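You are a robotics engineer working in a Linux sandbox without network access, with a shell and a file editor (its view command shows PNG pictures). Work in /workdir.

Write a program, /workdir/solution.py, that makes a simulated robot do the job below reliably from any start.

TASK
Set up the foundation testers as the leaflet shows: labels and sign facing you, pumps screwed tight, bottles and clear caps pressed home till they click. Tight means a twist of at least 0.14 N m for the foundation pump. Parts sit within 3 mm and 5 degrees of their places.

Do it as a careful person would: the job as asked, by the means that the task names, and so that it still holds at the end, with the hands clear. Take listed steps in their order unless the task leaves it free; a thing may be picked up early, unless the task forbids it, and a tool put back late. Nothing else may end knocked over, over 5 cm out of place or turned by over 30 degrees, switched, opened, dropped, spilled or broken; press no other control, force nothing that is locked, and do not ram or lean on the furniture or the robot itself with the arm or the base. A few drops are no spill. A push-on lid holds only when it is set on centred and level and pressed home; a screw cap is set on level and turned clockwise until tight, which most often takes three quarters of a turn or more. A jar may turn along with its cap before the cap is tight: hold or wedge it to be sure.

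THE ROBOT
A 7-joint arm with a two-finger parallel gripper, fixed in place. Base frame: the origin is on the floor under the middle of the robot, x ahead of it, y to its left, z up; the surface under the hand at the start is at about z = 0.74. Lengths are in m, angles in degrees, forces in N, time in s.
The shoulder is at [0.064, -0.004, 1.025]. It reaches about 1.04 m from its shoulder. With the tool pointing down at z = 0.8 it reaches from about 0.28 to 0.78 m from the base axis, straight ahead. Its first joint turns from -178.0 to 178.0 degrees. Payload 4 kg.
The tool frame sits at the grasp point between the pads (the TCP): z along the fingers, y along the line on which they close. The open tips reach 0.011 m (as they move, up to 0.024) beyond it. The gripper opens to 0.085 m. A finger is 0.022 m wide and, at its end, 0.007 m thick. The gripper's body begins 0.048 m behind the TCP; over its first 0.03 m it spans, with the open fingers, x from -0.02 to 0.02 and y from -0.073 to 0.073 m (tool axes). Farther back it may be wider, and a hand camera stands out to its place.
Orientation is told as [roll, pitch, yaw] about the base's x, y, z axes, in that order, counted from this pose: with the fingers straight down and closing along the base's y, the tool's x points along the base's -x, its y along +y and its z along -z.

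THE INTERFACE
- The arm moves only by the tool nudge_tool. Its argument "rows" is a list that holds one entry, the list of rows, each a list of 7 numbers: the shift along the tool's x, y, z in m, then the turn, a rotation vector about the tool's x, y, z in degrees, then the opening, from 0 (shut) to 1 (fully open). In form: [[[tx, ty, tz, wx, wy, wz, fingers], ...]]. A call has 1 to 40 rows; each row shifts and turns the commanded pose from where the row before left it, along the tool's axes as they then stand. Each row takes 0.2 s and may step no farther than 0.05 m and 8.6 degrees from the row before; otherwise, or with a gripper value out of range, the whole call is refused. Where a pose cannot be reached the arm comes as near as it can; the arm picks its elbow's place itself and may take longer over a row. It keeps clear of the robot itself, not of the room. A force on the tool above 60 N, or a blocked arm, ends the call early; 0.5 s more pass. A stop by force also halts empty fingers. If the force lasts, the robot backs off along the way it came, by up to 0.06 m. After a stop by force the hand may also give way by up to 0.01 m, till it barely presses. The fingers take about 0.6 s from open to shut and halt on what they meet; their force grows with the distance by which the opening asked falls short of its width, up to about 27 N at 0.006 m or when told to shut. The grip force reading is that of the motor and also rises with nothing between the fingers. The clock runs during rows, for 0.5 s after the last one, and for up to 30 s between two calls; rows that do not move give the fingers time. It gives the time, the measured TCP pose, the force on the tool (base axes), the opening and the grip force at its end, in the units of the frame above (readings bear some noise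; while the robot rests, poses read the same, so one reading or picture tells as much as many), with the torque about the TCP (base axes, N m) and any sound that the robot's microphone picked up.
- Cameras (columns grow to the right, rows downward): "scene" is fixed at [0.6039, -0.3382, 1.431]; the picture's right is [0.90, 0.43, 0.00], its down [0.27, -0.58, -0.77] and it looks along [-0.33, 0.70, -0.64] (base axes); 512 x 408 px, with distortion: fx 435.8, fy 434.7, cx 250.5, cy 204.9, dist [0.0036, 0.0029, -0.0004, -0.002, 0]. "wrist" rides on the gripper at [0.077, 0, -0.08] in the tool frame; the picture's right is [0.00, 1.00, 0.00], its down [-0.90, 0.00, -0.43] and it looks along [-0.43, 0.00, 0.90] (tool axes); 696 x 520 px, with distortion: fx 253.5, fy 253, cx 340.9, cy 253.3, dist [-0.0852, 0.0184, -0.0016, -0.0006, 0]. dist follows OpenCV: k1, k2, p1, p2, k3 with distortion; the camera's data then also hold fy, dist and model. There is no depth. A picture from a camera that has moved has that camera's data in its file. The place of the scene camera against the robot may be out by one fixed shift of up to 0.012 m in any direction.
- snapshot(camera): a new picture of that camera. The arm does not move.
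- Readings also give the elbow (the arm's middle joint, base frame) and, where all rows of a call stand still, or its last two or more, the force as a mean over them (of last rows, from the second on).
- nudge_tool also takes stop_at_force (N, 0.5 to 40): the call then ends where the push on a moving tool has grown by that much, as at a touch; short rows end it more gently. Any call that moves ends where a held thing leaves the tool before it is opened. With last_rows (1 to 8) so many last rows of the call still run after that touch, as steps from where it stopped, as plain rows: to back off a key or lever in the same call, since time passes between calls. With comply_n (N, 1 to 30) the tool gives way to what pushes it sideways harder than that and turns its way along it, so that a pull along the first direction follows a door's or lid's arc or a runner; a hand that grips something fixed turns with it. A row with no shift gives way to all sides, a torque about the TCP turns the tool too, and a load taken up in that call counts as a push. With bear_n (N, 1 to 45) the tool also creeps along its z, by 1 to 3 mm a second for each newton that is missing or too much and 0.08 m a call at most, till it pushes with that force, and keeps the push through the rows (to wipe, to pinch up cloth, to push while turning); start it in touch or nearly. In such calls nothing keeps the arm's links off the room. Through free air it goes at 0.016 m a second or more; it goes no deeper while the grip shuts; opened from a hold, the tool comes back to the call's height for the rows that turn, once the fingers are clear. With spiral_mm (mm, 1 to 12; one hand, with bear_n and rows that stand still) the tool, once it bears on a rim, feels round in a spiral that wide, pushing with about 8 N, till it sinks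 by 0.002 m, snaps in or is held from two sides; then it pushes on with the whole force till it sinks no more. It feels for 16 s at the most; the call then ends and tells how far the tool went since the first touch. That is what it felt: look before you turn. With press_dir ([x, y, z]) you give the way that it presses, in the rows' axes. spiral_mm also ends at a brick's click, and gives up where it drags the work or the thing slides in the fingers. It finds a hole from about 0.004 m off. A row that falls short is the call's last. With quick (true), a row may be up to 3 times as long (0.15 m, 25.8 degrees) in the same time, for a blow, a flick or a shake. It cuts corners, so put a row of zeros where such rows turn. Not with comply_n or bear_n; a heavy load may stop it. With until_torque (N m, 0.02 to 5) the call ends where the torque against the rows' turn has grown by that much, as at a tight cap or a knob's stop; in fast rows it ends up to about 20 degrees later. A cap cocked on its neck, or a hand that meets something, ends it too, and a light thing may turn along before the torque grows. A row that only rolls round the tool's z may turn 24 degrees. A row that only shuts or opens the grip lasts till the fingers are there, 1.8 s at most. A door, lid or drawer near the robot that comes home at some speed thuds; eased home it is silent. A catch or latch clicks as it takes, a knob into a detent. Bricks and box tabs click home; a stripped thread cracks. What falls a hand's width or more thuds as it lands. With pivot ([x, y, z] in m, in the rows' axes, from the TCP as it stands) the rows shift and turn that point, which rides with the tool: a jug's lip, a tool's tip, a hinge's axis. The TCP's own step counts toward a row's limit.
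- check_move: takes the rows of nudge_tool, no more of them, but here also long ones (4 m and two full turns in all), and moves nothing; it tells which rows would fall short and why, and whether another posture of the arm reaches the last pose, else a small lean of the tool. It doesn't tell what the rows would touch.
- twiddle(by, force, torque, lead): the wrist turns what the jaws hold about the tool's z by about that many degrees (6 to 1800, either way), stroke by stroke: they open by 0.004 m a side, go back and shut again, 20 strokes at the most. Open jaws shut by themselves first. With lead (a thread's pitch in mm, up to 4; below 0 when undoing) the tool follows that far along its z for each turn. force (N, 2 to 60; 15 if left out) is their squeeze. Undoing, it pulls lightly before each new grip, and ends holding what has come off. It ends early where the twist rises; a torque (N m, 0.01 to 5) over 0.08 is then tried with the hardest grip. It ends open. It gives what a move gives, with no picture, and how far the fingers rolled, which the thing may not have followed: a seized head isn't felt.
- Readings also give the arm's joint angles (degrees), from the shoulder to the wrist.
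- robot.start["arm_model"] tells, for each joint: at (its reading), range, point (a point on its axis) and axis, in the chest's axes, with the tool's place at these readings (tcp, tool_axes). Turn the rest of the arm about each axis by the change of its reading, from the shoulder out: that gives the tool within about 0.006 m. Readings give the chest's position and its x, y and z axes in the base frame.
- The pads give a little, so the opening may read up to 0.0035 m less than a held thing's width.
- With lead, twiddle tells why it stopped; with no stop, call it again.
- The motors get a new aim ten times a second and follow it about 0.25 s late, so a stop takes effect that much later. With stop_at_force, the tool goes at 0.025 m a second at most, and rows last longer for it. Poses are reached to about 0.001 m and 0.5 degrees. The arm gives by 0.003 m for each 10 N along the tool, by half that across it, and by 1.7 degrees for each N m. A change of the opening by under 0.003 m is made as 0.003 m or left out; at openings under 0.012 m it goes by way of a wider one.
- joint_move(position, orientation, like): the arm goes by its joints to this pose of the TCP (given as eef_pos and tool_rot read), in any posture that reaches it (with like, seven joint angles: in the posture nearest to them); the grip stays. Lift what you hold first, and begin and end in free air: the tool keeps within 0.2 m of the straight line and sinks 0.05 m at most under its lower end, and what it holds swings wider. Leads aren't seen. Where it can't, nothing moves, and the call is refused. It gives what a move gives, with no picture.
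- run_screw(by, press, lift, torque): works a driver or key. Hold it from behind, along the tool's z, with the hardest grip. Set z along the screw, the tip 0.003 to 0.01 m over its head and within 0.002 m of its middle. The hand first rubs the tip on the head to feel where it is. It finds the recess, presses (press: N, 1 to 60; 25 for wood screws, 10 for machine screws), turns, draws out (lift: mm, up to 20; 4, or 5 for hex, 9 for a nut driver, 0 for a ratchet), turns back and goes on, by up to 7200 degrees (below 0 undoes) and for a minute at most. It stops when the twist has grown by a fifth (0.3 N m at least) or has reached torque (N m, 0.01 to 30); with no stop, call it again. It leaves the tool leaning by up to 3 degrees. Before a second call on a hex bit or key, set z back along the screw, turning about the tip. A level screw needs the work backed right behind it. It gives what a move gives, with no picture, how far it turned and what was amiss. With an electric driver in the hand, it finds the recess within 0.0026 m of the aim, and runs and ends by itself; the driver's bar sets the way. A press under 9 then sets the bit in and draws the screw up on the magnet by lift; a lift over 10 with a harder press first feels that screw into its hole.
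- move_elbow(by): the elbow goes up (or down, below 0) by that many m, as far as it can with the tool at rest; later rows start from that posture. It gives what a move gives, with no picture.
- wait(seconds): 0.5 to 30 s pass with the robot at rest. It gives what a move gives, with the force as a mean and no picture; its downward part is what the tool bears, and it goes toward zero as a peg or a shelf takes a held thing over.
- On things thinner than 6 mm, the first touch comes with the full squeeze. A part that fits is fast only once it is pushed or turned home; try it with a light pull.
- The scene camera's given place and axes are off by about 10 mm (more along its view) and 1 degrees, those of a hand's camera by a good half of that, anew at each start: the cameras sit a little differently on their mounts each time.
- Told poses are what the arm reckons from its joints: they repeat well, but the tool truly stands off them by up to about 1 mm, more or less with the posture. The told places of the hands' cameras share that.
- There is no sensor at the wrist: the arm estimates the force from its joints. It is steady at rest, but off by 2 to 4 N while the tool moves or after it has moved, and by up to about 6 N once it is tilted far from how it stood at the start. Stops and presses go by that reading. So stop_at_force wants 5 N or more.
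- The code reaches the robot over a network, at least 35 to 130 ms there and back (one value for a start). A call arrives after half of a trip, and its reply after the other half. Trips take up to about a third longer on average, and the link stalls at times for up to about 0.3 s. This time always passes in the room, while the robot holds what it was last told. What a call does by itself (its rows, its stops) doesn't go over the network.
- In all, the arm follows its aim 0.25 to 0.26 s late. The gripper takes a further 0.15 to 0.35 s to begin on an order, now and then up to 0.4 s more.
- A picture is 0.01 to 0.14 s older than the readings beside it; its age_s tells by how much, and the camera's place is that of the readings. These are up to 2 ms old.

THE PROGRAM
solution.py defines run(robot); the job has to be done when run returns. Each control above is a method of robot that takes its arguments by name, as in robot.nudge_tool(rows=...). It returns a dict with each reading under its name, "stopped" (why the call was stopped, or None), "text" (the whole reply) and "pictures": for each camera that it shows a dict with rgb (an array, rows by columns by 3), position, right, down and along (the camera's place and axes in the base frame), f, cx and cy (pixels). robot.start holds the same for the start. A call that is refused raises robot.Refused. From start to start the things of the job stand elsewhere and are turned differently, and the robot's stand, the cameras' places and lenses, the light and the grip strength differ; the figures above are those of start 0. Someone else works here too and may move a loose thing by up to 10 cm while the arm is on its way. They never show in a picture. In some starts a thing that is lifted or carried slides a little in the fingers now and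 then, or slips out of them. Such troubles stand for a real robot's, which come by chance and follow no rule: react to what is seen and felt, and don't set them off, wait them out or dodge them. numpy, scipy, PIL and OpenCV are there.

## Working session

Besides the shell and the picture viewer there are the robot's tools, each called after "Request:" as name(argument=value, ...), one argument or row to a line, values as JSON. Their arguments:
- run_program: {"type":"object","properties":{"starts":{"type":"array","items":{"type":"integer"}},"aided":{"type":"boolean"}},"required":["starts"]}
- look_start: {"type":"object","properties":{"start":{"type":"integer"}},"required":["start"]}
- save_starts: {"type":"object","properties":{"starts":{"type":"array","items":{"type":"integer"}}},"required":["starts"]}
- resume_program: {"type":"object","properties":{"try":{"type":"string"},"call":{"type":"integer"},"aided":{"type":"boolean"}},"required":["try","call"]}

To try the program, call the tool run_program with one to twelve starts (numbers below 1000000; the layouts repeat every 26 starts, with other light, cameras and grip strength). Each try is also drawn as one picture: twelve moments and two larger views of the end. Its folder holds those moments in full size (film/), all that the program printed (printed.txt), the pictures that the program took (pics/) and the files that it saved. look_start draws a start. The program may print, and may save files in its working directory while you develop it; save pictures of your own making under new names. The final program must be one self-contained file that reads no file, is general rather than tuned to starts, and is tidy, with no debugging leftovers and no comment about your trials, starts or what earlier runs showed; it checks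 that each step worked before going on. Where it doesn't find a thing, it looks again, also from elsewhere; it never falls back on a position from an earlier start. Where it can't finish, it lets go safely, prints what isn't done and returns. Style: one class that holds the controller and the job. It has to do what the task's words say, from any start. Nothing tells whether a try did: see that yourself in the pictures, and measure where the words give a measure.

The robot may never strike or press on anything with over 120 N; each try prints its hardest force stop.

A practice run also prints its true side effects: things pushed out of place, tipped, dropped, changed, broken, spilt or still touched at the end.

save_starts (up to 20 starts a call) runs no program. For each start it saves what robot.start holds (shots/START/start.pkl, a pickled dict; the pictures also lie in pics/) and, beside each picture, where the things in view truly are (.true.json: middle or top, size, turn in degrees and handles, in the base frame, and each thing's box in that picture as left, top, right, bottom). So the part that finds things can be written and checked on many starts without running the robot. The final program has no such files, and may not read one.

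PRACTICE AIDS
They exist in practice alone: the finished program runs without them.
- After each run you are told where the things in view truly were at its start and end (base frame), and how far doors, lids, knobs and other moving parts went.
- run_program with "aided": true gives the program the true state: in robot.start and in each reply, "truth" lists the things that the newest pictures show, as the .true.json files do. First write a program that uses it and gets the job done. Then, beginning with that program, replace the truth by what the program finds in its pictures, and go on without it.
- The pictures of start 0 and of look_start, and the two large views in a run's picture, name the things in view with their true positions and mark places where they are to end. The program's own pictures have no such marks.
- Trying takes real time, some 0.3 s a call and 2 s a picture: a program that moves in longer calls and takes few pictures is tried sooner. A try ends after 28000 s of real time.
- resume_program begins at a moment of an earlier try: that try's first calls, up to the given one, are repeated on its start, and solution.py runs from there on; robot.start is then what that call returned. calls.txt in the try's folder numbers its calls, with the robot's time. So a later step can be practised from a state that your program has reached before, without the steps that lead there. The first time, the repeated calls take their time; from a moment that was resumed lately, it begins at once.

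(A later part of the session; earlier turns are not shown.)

```bash
cd /workdir && cat src/a_head.py src/b_geom.py src/c_motion.py
```

```text
"""Set up the foundation testers: bottles into the tray, pumps on, clear caps on, sign in."""
from itertools import permutations, product
from types import SimpleNamespace as Record

import cv2
import numpy as np
from scipy.ndimage import gaussian_filter1d
from scipy.optimize import least_squares
from scipy.spatial.transform import Rotation

TABLE_Z = 0.74
UP = np.array([0.0, 0.0, 1.0])

# The hand. Lengths are in m, angles in degrees.
FINGERS_DOWN = np.diag([-1.0, 1.0, -1.0])
FULL_OPENING = 0.085
TIP = 0.0238                    # how far the nearly shut tips reach beyond the TCP
CAMERA = np.array([0.077, 0.0, -0.08])
CAMERA_AXES = np.array([(0, 1, 0), (-0.9, 0, -0.43), (-0.43, 0, 0.9)]).T
STILL = np.zeros(6)
JOINT_AXES = ((2, 1), (1, 1), (2, -1), (1, 1), (2, -1), (1, 1), (2, -1))
ELBOW_SWINGS = (0, -20, 20, -40, 40, -60, 60)

# Each thing is a stack of pieces on its own z: (from, to, half x, half y); half y None is round.
SHAPES = {
    "bottle": ((0, 0.0665, 0.018, 0.018), (0.0665, 0.081, 0.009, None)),
    "pump": ((0, 0.043, 0.002, None), (0.043, 0.053, 0.004, None),
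             (0.053, 0.073, 0.013, None), (0.073, 0.090, 0.0083, None)),
    "cap": ((0, 0.041, 0.016, None),),
    "tray": ((0, 0.030, 0.0428, 0.1047),),
    "rack": ((0, 0.062, 0.085, 0.030),),
    "rest": ((0, 0.026, 0.026, 0.090),),
    "sign": ((0, 0.160, 0.0015, 0.080),),
    "leaflet": ((0, 0.300, 0.050, 0.210),),
}
LEAFLET_FOOT = ((0, 0.03, 0.03, 0.210),)
LEAFLET_LEAN = 27
REST_FLOOR = 0.004
RADIUS = {"bottle": 0.018, "pump": 0.013, "cap": 0.016}
LENGTH = {"bottle": 0.081, "pump": 0.090, "cap": 0.041}
COLLAR = 0.053                  # the collar's lower rim above the end of the dip tube

# The tray's frame: origin under its middle, x away from the robot, y to the left.
POCKETS = {"ivory": (-0.011, 0.066), "honey": (-0.011, 0.0), "mocha": (-0.011, -0.066)}
SLOT_X = 0.031
RACK_HOLES = (-0.055, 0.0, 0.055)
RACK_SPOTS = (-0.055, -0.028, 0.0, 0.028, 0.055)

# Where a part's lower end sits above the table when it is home; a pump's, when it meets the thread.
SEATS = {"bottle": 0.008, "pump": 0.030, "cap": 0.076, "sign": 0.010}
THREAD_DEPTH = 0.008
THREAD_PITCH_MM = 3

# Grips on a lying part: (height on the part, width there, rolls about its axis, spin of the hand, cost).
# The first one serves to stand it up, the others only to get it out of a tight spot.
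HOLDS = {
    "bottle": ((0.050, 0.036, (0,), 0, 0), (0.033, 0.036, (0, 8, -8), 0, 0), (0.014, 0.036, (0, 8, -8), 0, 1),
               (0.080, 0.018, (0, 15, -15, 28, -28), 0, 3)),
    "pump": ((0.065, 0.026, (0, 10, -10), 0, 0), (0.063, 0.026, (0, 18, -18), 0, 0),
             (0.028, 0.004, (0, 15, -15, 28, -28), 0, 3), (0.086, 0.019, (0, 12, -12, 22, -22), 0, 4)),
    "cap": ((0.026, 0.032, (0, 10, -10), 0, 0), (0.020, 0.032, (0, 12, -12, 22, -22), 0, 0),
            (0.0205, 0.041, (0, 15, -15, 30, -30), 90, 2)),
}
# Grips from above on a standing part: (height of the finger tips on the part, width there).
TOP_HOLDS = {"bottle": (0.040, 0.036), "pump": (0.056, 0.026), "cap": (0.018, 0.032)}
RISES = (0, 0.012, 0.028, 0.048, 0.07)

# Seeing.
CELL = 0.002
MAP_HEIGHT = 0.014
TABLE_BLUENESS = 0.35
TONES = {"ivory": 0.0, "honey": -0.55, "mocha": -1.2}
END_FULLNESS = 0.89             # halfway between the tints at a cap's open and shut ends
CHANCE_SUPPORT = 0.42           # the share of an outline that stray edges may confirm
HAND_ROW = 355                  # below this row the hand's camera sees only the hand
# Places of the camera in the tray's frame, and which way it faces: over the table, and near the tray.
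HIGH_VIEWS = ((0.02, 0, 0.36, 0), (0.06, 0.2, 0.33, 45), (-0.08, 0.28, 0.32, 90), (0, 0.02, 0.31, 100),
              (-0.1, 0, 0.32, 0), (0.06, -0.2, 0.32, -45), (-0.08, -0.28, 0.32, -90), (0, -0.02, 0.31, -100))
LOW_VIEWS = ((0, -0.02, 0.19, -100), (0.01, 0, 0.18, 0), (0, 0.02, 0.19, 100))


def turn(axis, degrees):
    """Rotation matrices about x, y or z (0, 1, 2), for one angle or an array of them."""
    angle = np.radians(degrees)
    i, j = (axis + 1) % 3, (axis + 2) % 3
    matrix = np.zeros(np.shape(angle) + (3, 3))
    matrix[..., axis, axis] = 1
    matrix[..., i, i] = matrix[..., j, j] = np.cos(angle)
    matrix[..., j, i] = np.sin(angle)
    matrix[..., i, j] = -np.sin(angle)
    return matrix


def apply(matrix, vector):
    return np.einsum("...ij,...j->...i", matrix, vector)


def unit(vector):
    return vector / np.maximum(np.linalg.norm(vector, axis=-1, keepdims=True), 1e-12)


def wrap(degrees, period=360):
    return (degrees + period / 2) % period - period / 2


def bearing(vector):
    return np.degrees(np.arctan2(vector[..., 1], vector[..., 0]))


def angle_between(first, second):
    return np.degrees(Rotation.from_matrix(first.T @ second).magnitude())


def lying(heading):
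    """The axes of a part that lies with its top toward this heading: x is then down."""
    return turn(2, heading) @ turn(1, 90)


def thing(kind, pos, rot, shape=None):
    return Record(kind=kind, pos=np.array(pos, float), rot=rot, shape=shape or SHAPES[kind],
                  doubt=None, tones=[], shade=None, label_found=False, way_known=False)


def flat(kind):
    """A part that lies along x with its middle over the origin."""
    return thing(kind, (-LENGTH[kind] / 2, 0, RADIUS[kind]), lying(0))


def pointing_down(heading):
    """The axes of a tool that points down with its camera toward this heading."""
    return turn(2, np.add(heading, 180)) @ FINGERS_DOWN


def stands(part):
    return abs(part.rot[2, 2]) > 0.5


def upright(part):
    return part.rot[2, 2] > 0.5


def middle(item):
    return item.pos + item.rot[:, 2] * item.shape[-1][1] / 2


def distance_to(item, points):
    """The signed distance of points from a thing's surface."""
    local = (points - item.pos) @ item.rot
    nearest = np.inf
    for low, high, half_x, half_y in item.shape:
        along = np.abs(local[..., 2] - (low + high) / 2) - (high - low) / 2
        if half_y is None:
            sides = [np.hypot(local[..., 0], local[..., 1]) - half_x, along]
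        else:
            sides = [np.abs(local[..., 0]) - half_x, np.abs(local[..., 1]) - half_y, along]
        outside = np.sqrt(sum(np.maximum(side, 0) ** 2 for side in sides))
        nearest = np.minimum(nearest, outside + np.minimum(np.maximum.reduce(sides), 0))
    return nearest


def corners(piece, count=24):
    """Points whose convex hull is one piece of a thing, in the thing's frame."""
    low, high, half_x, half_y = piece
    if half_y is None:
        angles = np.arange(count) * 2 * np.pi / count
        ring = half_x * np.c_[np.cos(angles), np.sin(angles)]
    else:
        ring = np.array([(1, 1), (-1, 1), (-1, -1), (1, -1)]) * (half_x, half_y)
    return np.array([(x, y, z) for z in (low, high) for x, y in ring])


def hand_balls(opening):
    """Balls (x, y, z, radius) in the tool frame that cover the fingers, and the rest of the hand."""
    half = opening / 2
    tip = np.sqrt(0.05715 ** 2 - (half - 0.0049) ** 2) - 0.032
    pad = [(x, half + 0.004, tip - z, 0.004)
           for x in (-0.007, 0, 0.007) for z in (0.004, 0.010, 0.016, 0.022, 0.028, 0.034)]
    pad += [(x, half + y, tip - z, 0) for x in (-0.011, 0.011) for y in (0, 0.0075) for z in (0, 0.012)]
    links = [(x, half + y, tip - z, 0.008) for x in (-0.008, 0.008)
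             for y, z in ((0.009, 0.044), (0.017, 0.048), (0.025, 0.052))]
    knuckle = np.array([0.0555 + 0.22 * min(half, 0.03), -0.064 - 0.54 * half])
    outer = np.linspace((half + 0.025, tip - 0.052), knuckle, 6)[1:]
    links += [(x, y, z, 0.009) for x in (-0.006, 0.006) for y, z in outer]
    links += [(x, (half + 0.021) / 2, (tip - 0.122) / 2, 0.008) for x in (-0.012, 0.012)]
    side = np.array(pad + links)
    body = [(0, y, -0.069, 0.022) for y in (-0.025, 0, 0.025)]
    body += [(0, 0, -0.108, 0.044), (0, 0, -0.135, 0.046), (0, 0, -0.31, 0.065)]
    body += [(0, 0, z, 0.052) for z in (-0.17, -0.205, -0.24, -0.275)]
    body += [(0.08, y, -0.09, 0.028) for y in (-0.01, 0.01)] + [(0.055, 0, -0.11, 0.025)]
    body += [(0.062, y, -0.16, 0.028) for y in (-0.03, 0, 0.03)]
    return np.vstack([side, side * (1, -1, 1, 1)]), np.array(body)


def in_line_of_sight(item, origin, points):
    """Whether the rays from the origin through the points meet a thing."""
    start, way = (origin - item.pos) @ item.rot, (points - origin) @ item.rot + 1e-12
    met = np.zeros(points.shape[:-1], bool)
    for low, high, half_x, half_y in item.shape:
        spans = [(2, low, high)] + ([(0, -half_x, half_x), (1, -half_y, half_y)] if half_y else [])
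        ends = [((a - start[axis]) / way[..., axis], (b - start[axis]) / way[..., axis]) for axis, a, b in spans]
        if half_y is None:
            square, mixed = (way[..., :2] ** 2).sum(-1), way[..., :2] @ start[:2]
            root = np.sqrt(np.maximum(mixed ** 2 - square * (start[:2] @ start[:2] - half_x ** 2), 0))
            ends.append(((-mixed - root) / square, (-mixed + root) / square))
        enters = np.maximum.reduce([np.minimum(*pair) for pair in ends])
        leaves = np.minimum.reduce([np.maximum(*pair) for pair in ends])
        met |= leaves > np.maximum(enters, 0)
    return met


def grown(item, margin):
    shape = [(low - margin, high + margin, half_x + margin, half_y and half_y + margin)
             for low, high, half_x, half_y in item.shape]
    return thing(item.kind, item.pos, item.rot, shape)


def reverse(part):
    """Turn a part end for end where it is."""
    centre = middle(part)
    part.rot = part.rot @ turn(0, 180)
    part.pos = centre - part.rot[:, 2] * LENGTH[part.kind] / 2


def patch(pos, rot, x, across, along, spacing):
    """A grid of points at a given x in a thing's frame."""
    y, z = np.meshgrid(np.arange(*across, spacing), np.arange(*along, spacing))
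    return np.stack([np.full_like(y, x), y, z], -1) @ rot.T + pos


def blueness(rgb):
    smooth = cv2.GaussianBlur(rgb, (0, 0), 0.7)
    return np.log((smooth[..., 2] + 12) / (smooth[..., 0] + 12))


def make_view(picture, mount_error, red_gain=None):
    """A picture with its camera; its blueness tells the table from what lies on it.

    Without a red gain, the colour cast is taken from the table, the bluest thing in sight.
    """
    rgb = picture["rgb"].astype(np.float32)
    if red_gain is None:
        raw = blueness(rgb)
        red_gain = np.exp(1.1 * (np.median(raw[raw > np.percentile(raw, 96) - 0.12]) - TABLE_BLUENESS))
    rgb[..., 0] *= red_gain
    left, _, right = np.linalg.svd(np.array([picture[axis] for axis in ("right", "down", "along")]).T)
    view = Record(rgb=rgb, red_gain=red_gain, blueness=blueness(rgb), hidden=np.zeros(rgb.shape[:2], np.float32),
                  told=(np.array(picture["position"]), left @ right), dist=picture["dist"],
                  focal=np.array([picture["f"], picture["fy"]]), centre=np.array([picture["cx"], picture["cy"]]))
    return remount(view, mount_error)


def remount(view, error):
    pos, rot = view.told
    view.pos, view.rot = pos + rot @ error[:3], rot @ Rotation.from_rotvec(error[3:]).as_matrix()
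    return view


def project(view, points):
    """Pixels of points; those far out of the camera's field land far out of the picture."""
    local = (points - view.pos) @ view.rot
    depth = np.maximum(local[..., 2], 1e-3)
    x, y = local[..., 0] / depth, local[..., 1] / depth
    r2 = x * x + y * y
    k1, k2, p1, p2, k3 = view.dist
    gain = np.where(r2 < 4, 1 + r2 * (k1 + r2 * (k2 + r2 * k3)), 1)
    x, y, r2 = (np.clip(value, -9, 9) for value in (x, y, r2))
    bent = [x * gain + 2 * p1 * x * y + p2 * (r2 + 2 * x * x), y * gain + 2 * p2 * x * y + p1 * (r2 + 2 * y * y)]
    return np.stack(bent, -1) * view.focal + view.centre


def sample(view, image, pixels):
    """An image's values at a grid of pixels; NaN off the picture and where the hand is in the way."""
    pixels = pixels.astype(np.float32)
    values = cv2.remap(image, pixels, None, cv2.INTER_LINEAR)
    values[cv2.remap(view.hidden, pixels, None, cv2.INTER_LINEAR, borderValue=1) > 0] = np.nan
    return values


def outline(view, item, spacing=4):
    """Points on the outline of a thing's pieces as a camera sees it, its direction and outward normal."""
    found = []
    for piece in item.shape:
        points = corners(piece) @ item.rot.T + item.pos
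        sight = unit(points.mean(0) - view.pos)
        across = unit(np.cross(sight, view.rot[:, 1] + 0.01 * view.rot[:, 0]))
        rays = (points - view.pos) @ np.c_[across, np.cross(sight, across), sight]
        if rays[:, 2].min() < 0.01:
            continue
        hull = cv2.convexHull((rays[:, :2] / rays[:, 2:]).astype(np.float32), returnPoints=False)[:, 0]
        for a, b in zip(points[hull], points[np.roll(hull, -1)]):
            count = int(np.linalg.norm(b - a) * view.focal[0] / np.linalg.norm(a - view.pos) / spacing) + 1
            normal = unit(np.cross(b - a, a - view.pos))
            normal *= np.sign(normal @ (a - points.mean(0)))
            found += [(a + (b - a) * (i + 0.5) / count, unit(b - a), normal) for i in range(count)]
    return np.array(found).reshape(-1, 3, 3).transpose(1, 0, 2)


def find_steps(view, image, pixels, normals, reach):
    """Where along the normals, within so many pixels, an image rises most, and how steeply."""
    offsets = np.arange(-reach - 2, reach + 2.01, 0.5)
    profiles = sample(view, image, pixels[:, None] + offsets[:, None] * normals[:, None])
    slopes = 2 * gaussian_filter1d(np.nan_to_num(profiles), 1.6, axis=1, order=1)
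    peak = slopes[:, 4:-4].argmax(1) + 4
    before, top, after = (slopes[np.arange(len(peak)), peak + step] for step in (-1, 0, 1))
    shift = np.clip(0.5 * (before - after) / np.minimum(before - 2 * top + after, -1e-9), -1, 1)
    return offsets[peak] + 0.5 * shift, np.where(np.isfinite(profiles).all(1), top, np.nan)


def match(evidence, item, headings, rim):
    """How well a thing's footprint, with a free rim round it, fits a map, and at which heading."""
    hull = np.vstack([corners(piece, 8) for piece in item.shape]) @ item.rot.T + item.pos
    span = int((np.hypot(hull[:, 0], hull[:, 1]).max() + rim) / CELL) + 1
    steps = np.arange(-span, span + 1) * CELL
    cells = np.stack(np.meshgrid(steps, steps, [MAP_HEIGHT], indexing="ij"), -1)[:, :, 0]
    best, heading = np.full(evidence.shape, -1.0), np.zeros(evidence.shape)
    for angle in headings:
        distance = distance_to(item, cells @ turn(2, angle))
        inside = np.clip(0.5 - distance / CELL, 0, 1)
        around = (1 - inside) * (distance < rim)
        kernel = 0.6 * inside / inside.sum() - 0.4 * around / around.sum()
        score = cv2.filter2D(evidence, -1, kernel.astype(np.float32), borderType=cv2.BORDER_CONSTANT)
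        heading[score > best] = angle
        best = np.maximum(best, score)
    return best, heading


class TesterJob:
    """The arm's controller, what it knows of the table, and the job."""

    def __init__(self, robot):
        self.robot = robot
< truncated lines 332-334 >
...ning = FULL_OPENING
        self.learn_arm(robot.start)
        self.mount_error = np.zeros(6)
        self.red_gain = None
        self.table = self.tray = self.rack = self.rest = self.sign = None
        self.surroundings = []
        self.loose = []
        self.fitted = []
        self.load = None
        self.home = {"bottle": [], "pump": [], "cap": [], "sign": []}
        self.setbacks = 0
        self.chance = np.random.default_rng(0)

    # ---------------------------------------------------------------- kinematics

    def learn_arm(self, start):
        """Fold the arm's model back to zero angles, where its axes lie along y and z."""
        model = start["arm_model"]
        self.limits = np.array(model["range"])
        chest_rot, chest = np.array(start["chest axes"]).T, np.array(start["chest position"])
        points = np.array(model["point"] + [model["tcp"]]) @ chest_rot.T + chest
        self.root = points[0]
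        self.links = []
        rot = np.eye(3)
        for joint, (axis, sense) in enumerate(JOINT_AXES):
            rot = rot @ turn(axis, sense * model["at"][joint])
            self.links.append(rot.T @ (points[joint + 1] - points[joint]))
        self.flange = rot.T @ chest_rot @ np.array(model["tool_axes"]).T

    def forward(self, angles):
        """The tool's position and axes, and the joints' places, for joint angles (..., 7)."""
        rot = np.eye(3)
        places = [np.broadcast_to(self.root, angles.shape[:-1] + (3,))]
        for joint, (axis, sense) in enumerate(JOINT_AXES):
            rot = rot @ turn(axis, sense * angles[..., joint])
            places.append(places[-1] + rot @ self.links[joint])
        return places[-1], rot @ self.flange, places

    def inverse(self, pos, rot):
        """Joint angles (..., postures, 7) for tool poses; NaN where a posture cannot reach."""
        links = self.links
        hand = (rot @ self.flange.T)[..., None, :, :]
        wrist = pos[..., None, :] - hand @ (links[5] + links[6]) - self.root - links[0] * UP
        swing = np.array(ELBOW_SWINGS, float)
        upper, lower = links[1] * (1, 0, 1) + links[2], links[3] + links[4]
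        offset = links[0][1] + links[1][1]
        sideways = offset + upper[1] + lower[1]
        lengths = np.hypot(upper[0], upper[2]), np.hypot(lower[0], lower[2])
        skew = np.degrees(np.arctan2(lower[0], lower[2]) - np.arctan2(upper[0], upper[2]))
        with np.errstate(invalid="ignore"):
            for _ in range(2):
                span = (wrist ** 2).sum(-1) + offset ** 2 - 2 * offset * sideways - (upper[1] + lower[1]) ** 2
                cosine = (span - lengths[0] ** 2 - lengths[1] ** 2) / (2 * lengths[0] * lengths[1])
                bend = np.degrees(np.arccos(cosine)) - skew
                arm = apply(turn(2, -swing), upper + turn(1, bend) @ lower)
                sideways = offset + arm[..., 1]
            ahead = np.sqrt(wrist[..., 0] ** 2 + wrist[..., 1] ** 2 - sideways ** 2)
            slew = bearing(wrist) - np.degrees(np.arctan2(sideways, ahead))
            lift = np.degrees(np.arctan2(ahead, wrist[..., 2]) - np.arctan2(arm[..., 0], arm[..., 2]))
            forearm = turn(2, slew) @ turn(1, lift) @ turn(2, -swing) @ turn(1, bend)
            left = np.swapaxes(forearm, -1, -2) @ hand
            roll = -bearing(left[..., :, 2])
            pitch = np.degrees(np.arccos(np.clip(left[..., 2, 2], -1, 1)))
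            spin = -np.degrees(np.arctan2(left[..., 2, 1], -left[..., 2, 0]))
            angles = np.stack([slew, lift, swing + 0 * slew, bend, roll, pitch, spin], -1)
            flipped = angles * (1, 1, 1, 1, 1, -1, 1) + (0, 0, 0, 0, 180, 0, 180)
            return wrap(np.concatenate([angles, flipped], -2))

    def strain(self, angles):
        """How awkward postures are: near a joint's limit, a straight wrist or a swung elbow."""
        room = np.minimum(angles - self.limits[:, 0], self.limits[:, 1] - angles)
        least = np.array([10, 6, 10, 5, 10, 5, 10])
        cost = (np.clip(1 - (room - least) / 20, 0, 1) ** 2).sum(-1) * 2
        cost += 3 * np.clip(1 - np.abs(angles[..., 5]) / 25, 0, 1)
        cost += 3 * np.clip(1 - (angles[..., 3] - 12) / 20, 0, 1)
        cost += np.abs(angles[..., 2]) / 50 + np.abs(angles[..., 4]) / 200
        return np.where((room > least).all(-1) & (angles[..., 3] > 12), cost, np.inf)

    # ---------------------------------------------------------------- keeping clear

    def obstacles(self, *leaving_out):
        items = [self.tray, self.rack, self.rest, self.sign] + self.surroundings + self.loose + self.fitted
        skipped = leaving_out + (self.load and self.load.item,)
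        return [item for item in items if item is not None and not any(item is other for other in skipped)]

    @staticmethod
    def gap(centres, radii, obstacles):
        """The least distance from the obstacles of each set of balls (sets, balls, 3)."""
        least = np.full(len(centres), 0.05)
        low, high = (centres - radii[:, None]).min(1), (centres + radii[:, None]).max(1)
        for item in obstacles:
            hull = np.vstack([corners(piece, 8) for piece in item.shape]) @ item.rot.T + item.pos
            near = ((low < hull.max(0) + 0.05) & (high > hull.min(0) - 0.05)).all(1)
            if near.any():
                least[near] = np.minimum(least[near], (distance_to(item, centres[near]) - radii).min(1))
        return least

    def ball_gap(self, pos, rot, balls, obstacles, floor=0.0):
        """The gap that balls which ride with the tool leave to the obstacles and the table."""
        centres = pos[:, None] + np.einsum("nij,bj->nbi", rot, balls[:, :3])
        height = (centres[..., 2] - balls[:, 3]).min(1) - TABLE_Z
        return np.minimum(self.gap(centres, balls[:, 3], obstacles), height + floor)

    def arm_gap(self, angles, obstacles):
        places = self.forward(angles)[2]
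        shares = np.linspace(0, 1, 6)[:, None]
        centres = places[3][:, None] * shares + places[5][:, None] * (1 - shares)
        height = centres[..., 2].min(1) - 0.055 - TABLE_Z
        return np.minimum(self.gap(centres, np.full(6, 0.055), obstacles), height)

    @staticmethod
    def load_balls(load):
        """Balls in the tool frame that cover a held thing."""
        balls = []
        for low, high, half_x, half_y in load.item.shape:
            radius = max(0.01, half_x * (1.4 if half_y else 1))
            reach = max(0, (half_y or 0) - radius)
            balls += [(0, y, z, radius) for z in np.linspace(low + 0.004, high - 0.004, 5)
                      for y in np.unique(np.linspace(-reach, reach, 9))]
        balls = np.array(balls)
        return np.c_[balls[:, :3] @ load.rot.T + load.pos, balls[:, 3]]

    def rate(self, pos, rot, rises, opening, obstacles):
        """Rate tool poses that are reached straight from above, by way of these heights.

        Gives each pose's cost (inf if it cannot be done) and the posture at its highest point.
        """
        path = pos[:, None] + np.multiply.outer(rises, UP)
        angles = self.inverse(path[:, [0, -1]], rot[:, None])
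        with np.errstate(invalid="ignore"):
            costs = self.strain(angles).max(1) + np.abs(angles[:, 1] - self.angles).max(-1) / 400
            costs[~(np.abs(angles[:, 0] - angles[:, 1]).max(-1) < 40)] = np.inf
        best = costs.argmin(1)
        index = np.arange(len(pos))
        cost, angles = costs[index, best], angles[index, :, best]
        fingers, body = hand_balls(opening)
        gap = np.full(len(pos), 0.05)
        for step in range(len(rises)):
            live = np.isfinite(cost) & (gap > 0.001)
            if live.any():
                at = path[live, step], rot[live]
                gap[live] = np.minimum.reduce([
                    gap[live], self.ball_gap(*at, fingers, obstacles, floor=0.02),
                    self.ball_gap(*at, body, obstacles) + 0.002])
        live = np.isfinite(cost) & (gap > 0.001)
        if live.any():
            gap[live] = np.minimum(gap[live], self.arm_gap(angles[live, 0], obstacles) - 0.01)
        cost = cost + 6 * np.clip(1 - gap / 0.012, 0, 1) ** 2
        cost += 0.5 * self.setbacks * self.chance.random(len(pos))      # so that a new try differs
        return np.where(gap > 0.001, cost, np.inf), angles[:, 1]

    # ---------------------------------------------------------------- moving

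    def take_reading(self, reply):
        self.reply = reply
        self.pos = np.array(reply["eef_pos"])
        self.rot = Rotation.from_euler("xyz", reply["tool_rot"], degrees=True).as_matrix() @ FINGERS_DOWN
        self.angles = np.array(reply["joint angles"])
        self.width = reply["width"]
        self.force = np.array(reply["contact_force"])
        return reply

    def hold_here(self):
        self.aim_pos, self.aim_rot = self.pos.copy(), self.rot.copy()

    def send(self, rows, **options):
        """Run rows; after a stop or a press the aim is where the tool stands."""
        rows = [[float(value) for value in row] + [self.opening / FULL_OPENING] for row in rows]
        for first in range(0, len(rows), 40):
            reply = self.take_reading(self.robot.nudge_tool(rows=[rows[first:first + 40]], **options))
            if reply["stopped"] or "bear_n" in options:
                self.hold_here()
                break
        self.check_hold()
        return reply

    def check_hold(self):
        if self.load and self.width < 0.4 * self.load.width:
            item, self.load = self.load.item, None
            self.forget(item)
            raise RuntimeError(f"the {item.kind} slipped out of the fingers")

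    def forget(self, item):
        self.loose = [other for other in self.loose if other is not item]

    def move(self, pos, rot=None, step=0.03, **options):
        """Go in a straight line."""
        rot = self.aim_rot if rot is None else rot
        twist = Rotation.from_matrix(self.aim_rot.T @ rot).as_rotvec(degrees=True)
        shift = pos - self.aim_pos
        count = int(max(1, np.ceil(np.linalg.norm(shift) / step), np.ceil(np.linalg.norm(twist) / 8)))
        rows = []
        for row in range(count):
            axes = self.aim_rot @ Rotation.from_rotvec(twist * row / count, degrees=True).as_matrix()
            rows.append(np.r_[axes.T @ shift, twist] / count)
        self.aim_pos, self.aim_rot = np.array(pos), rot
        return self.send(rows, **options)

    def rise(self, height, **options):
        return self.move(self.aim_pos + height * UP, **options)

    def settle(self, pos, rot=None, within=0.0004):
        """Go to a pose, then take out what the joints' friction leaves over."""
        self.move(pos, rot, step=0.015)
        for _ in range(4):
            miss = (pos - self.pos) * (1, 1, 0)
            if np.linalg.norm(miss) < within or np.linalg.norm(miss) > 0.004:
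                break
            self.move(self.aim_pos + 0.7 * miss)

    def set_opening(self, opening):
        self.opening = float(np.clip(opening, 0, FULL_OPENING))
        self.send([STILL] * 2)

    def is_clear(self, waypoints):
        """Whether going by the joints through these postures keeps clear of everything."""
        path = np.vstack([np.linspace(a, b, 2 + int(np.abs(b - a).max() / 3))
                          for a, b in zip(waypoints, waypoints[1:])])
        pos, rot, _ = self.forward(path)
        balls = np.vstack(hand_balls(max(self.opening, self.width)))
        if self.load:
            balls = np.vstack([balls, self.load_balls(self.load)])
        obstacles = self.obstacles()
        gap = np.minimum(self.ball_gap(pos, rot, balls, obstacles), self.arm_gap(path, obstacles))
        from_start, to_end = (np.linalg.norm(pos - pos[end], axis=1) for end in (0, -1))
        wanted = np.minimum.reduce([gap[0] - 0.003 + 0.2 * from_start, gap[-1] - 0.003 + 0.2 * to_end])
        return (gap >= np.minimum(wanted, 0.02)).all()

    def raised(self, angles, height):
        """A posture like this one with the tool higher, drawn in where the reach asks for it."""
        if not height:
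            return angles
        pos, rot, _ = self.forward(angles)
        inward = unit((self.root - pos) * (1, 1, 0))
        for shift in (0, 0.04, -0.04, 0.08):
            options = self.inverse(pos + height * UP + shift * inward, rot)
            change = np.where(np.isfinite(self.strain(options)), np.abs(options - angles).max(-1), np.inf)
            if change.min() < 60:
                return options[change.argmin()]
        return None

    def route(self, goal):
        """Postures that lead from here to the goal posture, as low as is safe."""
        heights = (0, 0.03, 0.06, 0.1, 0.15, 0.2)
        for here, there, between in sorted(product(heights, heights, (0, 0.06, 0.15)), key=sum):
            first, last = self.raised(self.angles, here), self.raised(goal, there)
            if first is None or last is None:
                continue
            halfway = self.raised((first + last) / 2, between)
            if halfway is None:
                continue
            stops = [self.angles] + [first] * (here > 0) + [halfway] * (between > 0) + [last] * (there > 0) + [goal]
            if self.is_clear(stops):
                return stops
        return None

    def swing(self, pos, rot, posture):
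        """One leg by the joints; where the robot will not plan it, the tool is led along that way."""
        told = Rotation.from_matrix(rot @ FINGERS_DOWN).as_euler("xyz", degrees=True)
        try:
            self.take_reading(self.robot.joint_move(
                position=pos.tolist(), orientation=told.tolist(), like=posture.tolist()))
            self.aim_pos, self.aim_rot = pos, rot
        except self.robot.Refused:
            way = np.linspace(self.angles, posture, 2 + int(np.abs(posture - self.angles).max() / 20))
            for pose in [*zip(*self.forward(way[1:-1])[:2]), (pos, rot)]:
                if self.move(*pose)["stopped"]:
                    break
        if self.reply["stopped"]:
            self.hold_here()
        self.check_hold()
        if np.linalg.norm(self.pos - pos) > 0.008 or angle_between(self.rot, rot) > 3:
            raise RuntimeError("the arm did not get where it was sent")

    def travel(self, pos, rot, posture):
        """Go through free air to a pose, ending in the given posture."""
        stops = self.route(posture)
        while stops is None:
            if self.pos[2] > TABLE_Z + 0.25 or self.rise(0.04, stop_at_force=20)["stopped"] \
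                    or self.aim_pos[2] - self.pos[2] > 0.01:
                raise RuntimeError("no clear way for the arm")
            stops = self.route(posture)
        legs = []
        for a, b in zip(stops, stops[1:]):
            count = int(np.ceil(max(np.abs(b - a)[:6].max() / 40, abs(b[6] - a[6]) / 120, 0.01)))
            legs += list(np.linspace(a, b, count + 1)[1:])
        for angles in legs[:-1]:
            self.swing(*self.forward(angles)[:2], angles)
        self.swing(pos, rot, posture)
```

```bash
cd /workdir && head -14 src/c_motion.py; cat src/d_plan.py src/g_job.py
```

```text
class TesterJob:
    """The arm's controller, what it knows of the table, and the job."""

    def __init__(self, robot):
        self.robot = robot
        self.take_reading(robot.start)
        self.aim_pos, self.aim_rot = self.pos.copy(), self.rot.copy()
        self.opening = FULL_OPENING
        self.learn_arm(robot.start)
        self.mount_error = np.zeros(6)
        self.red_gain = None
        self.table = self.tray = self.rack = self.rest = self.sign = None
        self.surroundings = []

    # ---------------------------------------------------------------- choosing grips and places

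    def at(self, x, y, z=0.0):
        """A point given in the tray's frame."""
        return self.tray.pos + self.tray.rot @ (x, y, z)

    @staticmethod
    def side_grip(part_pos, part_rot, hold, opening, lean, roll, spin):
        """The tool's poses at the side of parts, leaning toward their top, and how deep the tips go."""
        rot = part_rot @ turn(1, -90) @ turn(0, roll) @ turn(1, lean) @ turn(2, spin) @ FINGERS_DOWN
        point = part_pos + part_rot[..., 2] * hold
        corner = 0.011 * np.abs(rot[..., 2, 0]) + (opening / 2 + 0.008) * np.abs(rot[..., 2, 1])
        depth = np.minimum((point[..., 2] - TABLE_Z - 0.0025 - corner) / -rot[..., 2, 2], 0.012)
        return point + (depth - TIP)[..., None] * rot[..., 2], rot, depth

    @staticmethod
    def in_hand(part, pos, rot, width, roll=0.0):
        """Where a part sits in the frame of a tool at this pose."""
        return Record(item=part, pos=rot.T @ (part.pos - pos), rot=rot.T @ part.rot @ turn(2, roll), width=width)

    def grips(self, part, holds, leans):
        """The ways to take a part that lies or stands on its head, best first."""
        found = []
        obstacles = self.obstacles()
        for (hold, width, rolls, across, extra), slack in product(holds, (0.02, 0.011, 0.006)):
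            if stands(part):
                rolls, leans, across = range(0, 360, 90 if part.kind == "bottle" else 30), (-37, -45, -55), 0
            angles = product((0,) if across else leans, rolls, (across, across + 180))
            lean, roll, spin = np.array(list(angles), float).T
            opening = max(width + slack, 0.013)
            pos, rot, depth = self.side_grip(part.pos, part.rot, hold, opening, lean, roll, spin)
            cost, postures = self.rate(pos, rot, RISES, opening, obstacles)
            shut = self.ball_gap(pos, rot, hand_balls(width)[0], [part], floor=1.0)
            cost += extra + np.abs(roll) / 12 * (not stands(part)) + np.clip(0.006 - depth, 0, 1) * 300
            for i in np.flatnonzero(np.isfinite(cost) & (depth > 0.0025) & (shut > -0.002)):
                found.append(Record(cost=cost[i], pos=pos[i], rot=rot[i], posture=postures[i], opening=opening,
                                    lean=lean[i], load=self.in_hand(part, pos[i], rot[i], width, roll[i] * stands(part))))
        return sorted(found, key=lambda grip: grip.cost)

    def rated_grips(self, part, pos, rot, width, extra):
        """Those of these grips that can be done, each with its handiest opening."""
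        openings = width + np.array([0.02, 0.011, 0.006])
        costs, postures = zip(*(self.rate(pos, rot, RISES, opening, self.obstacles()) for opening in openings))
        return [Record(cost=costs[best][i] + extra[i], pos=pos[i], rot=rot[i], posture=postures[best][i],
                       opening=openings[best], load=self.in_hand(part, pos[i], rot[i], width))
                for i, best in enumerate(np.argmin(costs, 0)) if np.isfinite(costs[best][i])]

    def top_grips(self, part):
        """The ways to take an upright part from above; shutting along its doubtful way centres it."""
        height, width = TOP_HOLDS[part.kind]
        rot = pointing_down(bearing(part.rot[:, 0]) + np.arange(0, 360, 90 if part.kind == "bottle" else 15))
        extra = np.zeros(len(rot)) if part.doubt is None else 3 * np.abs(rot[..., 0] @ part.doubt)
        return self.rated_grips(part, np.tile(part.pos + (height + TIP) * UP, (len(rot), 1)), rot, width, extra)

    def sign_grips(self):
        """The ways to take the sign by its upper edge."""
        side, lean, heading = np.array(list(product((0, -0.025, 0.025, -0.05, 0.05), range(-45, 46, 15), (90, -90)))).T
        rot = self.sign.rot @ turn(0, lean) @ pointing_down(heading)
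        pads = self.sign.pos + np.outer(side, self.sign.rot[:, 1]) + (SHAPES["sign"][0][1] - 0.018) * UP
        return self.rated_grips(self.sign, pads + (0.012 - TIP) * rot[..., 2], rot, 0.003,
                                40 * np.abs(side) + np.abs(lean) / 30)

    def best_release(self, load, part_pos, part_rot, opening, rises=RISES, extra=0.0):
        """Of these poses for a held part, the one that the hand reaches best, or None."""
        rot = part_rot @ load.rot.T
        pos = part_pos - rot @ load.pos
        cost, postures = self.rate(pos, rot, rises, opening, self.obstacles(load.item))
        cost = cost + extra
        if not np.isfinite(cost).any():
            return None
        i = cost.argmin()
        return Record(cost=cost[i], pos=pos[i], rot=rot[i], posture=postures[i], opening=opening,
                      part_pos=part_pos[i], part_rot=part_rot[i], hover=rises[-1])

    def stand_release(self, load):
        """Where and how to stand a held part on the pump rack."""
        pump = load.item.kind == "pump"
        along = RACK_HOLES if pump else RACK_SPOTS
        top = self.rack.shape[0][1]
        places = [self.rack.pos + self.rack.rot @ (x, 0, top - COLLAR * pump) for x in along]
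        places = [place for place in places
                  if all(np.linalg.norm((middle(other) - place)[:2]) > 0.05 for other in self.loose
                         if other is not load.item and middle(other)[2] > TABLE_Z + 0.045)]
        if not places:
            return None
        spins = np.arange(0, 360, 15.0)
        return self.best_release(load, np.repeat(places, len(spins), 0), np.tile(turn(2, spins), (len(places), 1, 1)),
                                 load.width + 0.018, rises=RISES if pump else RISES[:-1])

    def home_release(self, load, shade):
        """How to bring a held part to its place in the tray; for a pump, with room to turn the hand."""
        kind = load.item.kind
        place = self.at(*((SLOT_X, 0) if kind == "sign" else POCKETS[shade]), SEATS[kind])
        rot = self.tray.rot @ turn(2, np.arange(0, 360, 360 if kind in ("bottle", "sign") else 15))
        extra = 0.0
        if kind == "pump":
            pos = np.tile(place - rot[0] @ load.rot.T @ load.pos - THREAD_DEPTH * UP, (len(rot), 1))
            gaps = self.ball_gap(pos, rot @ load.rot.T, hand_balls(0)[1], self.obstacles(load.item))
            tightest = np.min([np.roll(gaps, step) for step in range(-8, 9)], 0)
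            extra = 300 * np.clip(0.012 - tightest, 0, 1)
        return self.best_release(load, np.tile(place, (len(rot), 1)), rot, load.width + 0.012, extra=extra)

    def plan_fitting(self, part, shade):
        """A grip on an upright part or the sign, and the release at its place, or None."""
        grips = sorted(self.sign_grips() if part is self.sign else self.top_grips(part), key=lambda grip: grip.cost)
        plans = [(grip, self.home_release(grip.load, shade)) for grip in grips[:20 if part is self.sign else 4]]
        return min((plan for plan in plans if plan[1]), key=lambda plan: plan[0].cost + plan[1].cost, default=None)

    def plan_righting(self, part):
        """A leaning grip on a lying part, and a release that stands it on the rack, or None."""
        plans = []
        releases = {}
        for grip in [] if stands(part) else self.grips(part, HOLDS[part.kind][:1], (30, 37, 45, 52, 60)):
            key = grip.lean, grip.load.rot[0, 2] > 0
            if key not in releases:
                releases[key] = self.stand_release(grip.load)
            if releases[key]:
                grip.cost += releases[key].cost + abs(grip.lean - 45) / 20
                plans.append(grip)
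        grip = min(plans, key=lambda grip: grip.cost, default=None)
        release = grip and self.stand_release(grip.load)
        return release and (grip, release)

    def open_places(self, part):
        """Lying poses on the open table where a leaning grip on this part would be easy."""
        x, y, heading = np.array(list(product(np.arange(-0.17, -0.07, 0.03), np.arange(-0.15, 0.26, 0.03),
                                              range(0, 360, 20)))).T
        rot = lying(heading)
        centre = self.tray.pos + np.c_[x, y, np.full(len(x), RADIUS[part.kind])] @ self.tray.rot.T
        pos = centre - rot[..., 2] * LENGTH[part.kind] / 2
        obstacles = self.obstacles(part)
        spine = np.c_[np.zeros((5, 2)), np.linspace(0, LENGTH[part.kind], 5), np.full(5, RADIUS[part.kind])]
        room = self.ball_gap(pos, rot, spine, obstacles, floor=1.0)
        pos, rot, room = pos[room > 0.008], rot[room > 0.008], room[room > 0.008]
        hold, width = HOLDS[part.kind][0][:2]
        grip_pos, grip_rot, _ = self.side_grip(pos, rot, hold, width + 0.02, 45.0, 0.0, 0.0)
        cost = self.rate(grip_pos, grip_rot, RISES, width + 0.02, obstacles)[0]
        cost += 2 * np.clip(1 - room / 0.03, 0, 1) + 2 * np.linalg.norm(pos - part.pos, axis=1)
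        order = [i for i in np.argsort(cost)[:80] if np.isfinite(cost[i])]
        return pos[order], rot[order], cost[order]

    def plan_shift(self, part):
        """A grip on a part and a release that lays it down in the open, or None."""
        grips = self.grips(part, HOLDS[part.kind], (0, 12, -12, 25, -25, 37, -37, 50, -50))
        pos, rot, extra = self.open_places(part)
        best = None
        for grip in sorted(grips, key=lambda grip: grip.cost + abs(grip.lean) / 40)[:6 if len(pos) else 0]:
            release = self.best_release(grip.load, pos, rot, grip.opening, extra=extra)
            if release:
                total = grip.cost + abs(grip.lean) / 40 + release.cost / 2
                if best is None or total < best[0]:
                    best = total, grip, release
        return best and best[1:]

    # ---------------------------------------------------------------- handling

    def take(self, grip):
        """Take a part and lift it clear."""
        part = grip.load.item
        self.travel_with_opening(grip)
        if part is self.sign:
            self.check_still_there(self.rest)
        elif middle(part)[2] < TABLE_Z + 0.045:
            self.check_still_there(part)
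        self.move(grip.pos, stop_at_force=12)
        if self.pos[2] - grip.pos[2] > 0.003:
            self.move(grip.pos, step=0.003, stop_at_force=10)
        if self.pos[2] - grip.pos[2] > 0.003:
            self.forget(part)
            raise RuntimeError(f"the fingers met something on their way to the {part.kind}")
        self.set_opening(0)
        if not -0.004 < self.width - grip.load.width < 0.003 or self.width < 0.001:
            self.set_opening(grip.opening)
            self.forget(part)
            raise RuntimeError(f"the fingers did not get the {part.kind}")
        self.load = grip.load
        self.load.pos = self.load.pos + self.rot.T @ (grip.pos - self.pos) * (1, 0, 1)
        self.load.origin = Record(pos=self.pos.copy(), rot=grip.rot, posture=grip.posture, opening=grip.opening,
                                  part_pos=part.pos, part_rot=part.rot, hover=RISES[-1])
        self.rise(RISES[-1], step=0.012)

    def travel_with_opening(self, grip):
        if grip.opening > self.opening:
            self.set_opening(grip.opening)
        self.travel(grip.pos + RISES[-1] * UP, grip.rot, grip.posture)
        if grip.opening < self.opening:
            self.set_opening(grip.opening)

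    def carry(self, release):
        """Bring the held part over its place."""
        release.pos = release.part_pos - release.rot @ self.load.pos
        self.travel(release.pos + release.hover * UP, release.rot, release.posture)

    def height_over(self, release):
        return self.pos[2] - release.pos[2]

    def feel_down(self, release, height, force=6):
        """Lower the held part to a height over its place, or till it meets something."""
        for _ in range(2):
            goal = np.r_[self.aim_pos[:2], release.pos[2] + height]
            if not self.move(goal, step=0.003, stop_at_force=force)["stopped"] or self.height_over(release) < 0.003:
                break
        return self.height_over(release)

    def press(self, force):
        """Feel the held part into its seat and push; whether it clicked."""
        reply = self.send([STILL] * 15, bear_n=force, spiral_mm=5)
        return any(line.startswith("heard") and ("snap" in line or "click" in line)
                   for line in reply["text"].splitlines())

    def let_go(self, release):
        """Open the fingers, note where the part stays, and draw the hand away."""
        load, self.load = self.load, None
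        load.item.pos, load.item.rot = release.part_pos, release.part_rot
        load.item.doubt = np.cross(self.rot[:, 1], UP)
        self.set_opening(release.opening)
        self.rise(release.hover, step=0.015)

    def put(self, release, on_rack=False):
        """Set the held part down, gently."""
        kind = self.load.item.kind
        self.carry(release)
        if on_rack:
            self.check_still_there(self.rack)
        sunk = {"pump": COLLAR * (release.part_rot[2, 2] > 0.5), "sign": 0.022}.get(kind, 0)
        self.settle(release.pos + (sunk + 0.012) * UP)
        if self.feel_down(release, -0.008) > 0.005 and sunk:
            self.press(9)
        height = self.height_over(release)
        if height > 0.012:
            raise RuntimeError(f"the {kind} met something before it was down")
        self.let_go(release)

    def turn_on_rack(self, bottle):
        """Stand a bottle anew, turned, so that its faces can be seen."""
        grips = sorted(self.top_grips(bottle), key=lambda grip: grip.cost)
        release = grips and self.stand_release(grips[0].load)
        if release:
            self.take(grips[0])
            self.put(release, on_rack=True)

    def stand_up(self, part):
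        """Stand a part upright on the rack, by way of the open table if it lies awkwardly."""
        for _ in range(4):
            self.inspect(part)
            if upright(part):
                return
            plan = self.plan_righting(part)
            shift = (not plan or plan[0].cost > 8) and self.plan_shift(part)
            if plan and (not shift or plan[0].cost < shift[0].cost + 3):
                self.take(plan[0])
                return self.put(plan[1], on_rack=True)
            neighbours = [other for other in self.loose if other is not part and not stands(other)
                          and np.linalg.norm(middle(other) - middle(part)) < 0.1]
            shift = shift or next(filter(None, map(self.plan_shift, neighbours)), None)
            if not shift:
                break
            self.take(shift[0])
            self.put(shift[1])
        raise RuntimeError(f"no grip was found on the {part.kind}")

    def recover(self):
        """After a setback: put back what is held, draw the hand away and look the table over."""
        if self.load:
            origin = self.load.origin
            try:
                self.rise(max(0.0, TABLE_Z + 0.16 - self.pos[2]) + 0.02, step=0.015)
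                self.put(origin)
            except RuntimeError:
                self.set_down_here()
        self.hold_here()
        self.rise(np.clip(TABLE_Z + 0.2 - self.pos[2], 0, 0.08), stop_at_force=20)

    def set_down_here(self):
        """Lower what is held till it rests on something, and let go."""
        load, self.load = self.load, None
        if load:
            self.move(np.r_[self.aim_pos[:2], TABLE_Z + 0.035], step=0.004, stop_at_force=6)
            self.set_opening(load.width + 0.02)
            self.forget(load.item)

    # ---------------------------------------------------------------- the job

    def bring_home(self, part, shade, clear):
        """Take an upright part or the sign and hold it this high over its seat."""
        plan = self.plan_fitting(part, shade)
        if not plan:
            raise RuntimeError(f"the hand cannot bring the {part.kind} to its place")
        grip, release = plan
        self.take(grip)
        self.carry(release)
        self.settle(release.pos + clear * UP)
        return release

    def seat_bottle(self, bottle, shade):
        if not bottle.label_found and not self.find_label(bottle):
            self.turn_on_rack(bottle)
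            if not self.find_label(bottle):
                self.forget(bottle)
                raise RuntimeError("the bottle's label was not found")
        release = self.bring_home(bottle, shade, 0.028)
        if not (self.press(24) or self.press(30)) and self.height_over(release) > 0.002:
            raise RuntimeError("the bottle did not click into its pocket")
        self.let_go(release)

    def screw_on_pump(self, pump, shade):
        release = self.bring_home(pump, shade, 0.066)
        if self.feel_down(release, 0.004) > 0.025:
            raise RuntimeError("the dip tube missed the bottle's neck")
        self.press(9)
        if self.height_over(release) > 0.005:
            raise RuntimeError("the pump's collar did not reach the thread")
        load, self.load = self.load, None
        turned = 0
        for _ in range(4):
            reply = self.take_reading(self.robot.twiddle(by=1200, force=25, torque=0.26, lead=THREAD_PITCH_MM))
            turned += reply["fingers rolled"]
            if reply["fingers rolled"] < 40:
                break
        self.hold_here()
        self.load = load
        release.part_pos = release.part_pos - THREAD_DEPTH * UP
        self.let_go(release)

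    def push_on_cap(self, cap, shade):
        release = self.bring_home(cap, shade, 0.044)
        if self.feel_down(release, 0.024) > 0.029:
            self.rise(0.02, step=0.01)
            self.put(self.load.origin)
            reverse(cap)
            cap.way_known = True
            raise RuntimeError("the cap is the wrong way up")
        if not (self.press(26) or self.press(32)) and self.height_over(release) > 0.002:
            raise RuntimeError("the cap did not click on")
        self.let_go(release)

    def set_up_sign(self):
        release = self.bring_home(self.sign, None, 0.026)
        if self.feel_down(release, -0.004) > 0.004:
            self.press(9)
        if self.height_over(release) > 0.004:
            raise RuntimeError("the sign did not go into its slot")
        self.let_go(release)
        self.home["sign"].append("slot")

    def wanted(self, kind):
        """The pockets that are ready for a part of this kind and still lack it."""
        ready = {"bottle": POCKETS, "pump": self.home["bottle"], "cap": self.home["pump"], "sign": ["slot"]}[kind]
        return [shade for shade in ready if shade not in self.home[kind]]

    def fit_next(self, kind):
        """Bring one more part of a kind to its place: an upright one, or else the handiest."""
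        if kind == "sign":
            return self.set_up_sign()
        parts = [part for part in self.loose if part.kind == kind]
        if not parts:
            raise RuntimeError(f"no loose {kind} was found")
        plans = [None if stands(part) else self.plan_righting(part) for part in parts]
        costs = [-1 if stands(part) else plan[0].cost if plan else 50 + self.chance.random()
                 for part, plan in zip(parts, plans)]
        part = parts[np.argmin(costs)]
        if not upright(part) or middle(part)[2] < TABLE_Z + 0.045:
            self.stand_up(part)
        shade = part.shade or self.wanted(kind)[0]
        {"bottle": self.seat_bottle, "pump": self.screw_on_pump, "cap": self.push_on_cap}[kind](part, shade)
        self.forget(part)
        self.fitted.append(part)
        self.home[kind].append(shade)

    def do_step(self, kind):
        """One step of the leaflet; after a setback the table is looked over and the step taken up again."""
        stale = self.table is None
        self.setbacks = 0
        while self.wanted(kind) and self.setbacks < 6:
            try:
                if stale:
                    self.survey()
                    stale = False
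                self.fit_next(kind)
                self.setbacks = 0
            except RuntimeError as setback:
                print(f"Setback: {setback}.")
                self.setbacks += 1
                stale = True
                self.recover()

    def do_job(self):
        for kind in self.home:
            self.do_step(kind)
        self.rise(max(0.0, TABLE_Z + 0.27 - self.pos[2]))
        left = [f"the {shade} {kind}" for kind in LENGTH for shade in POCKETS if shade not in self.home[kind]]
        left += ["the sign"] * (not self.home["sign"])
        print(f"Not done: {', '.join(left)}." if left else "The testers are set up.")
```

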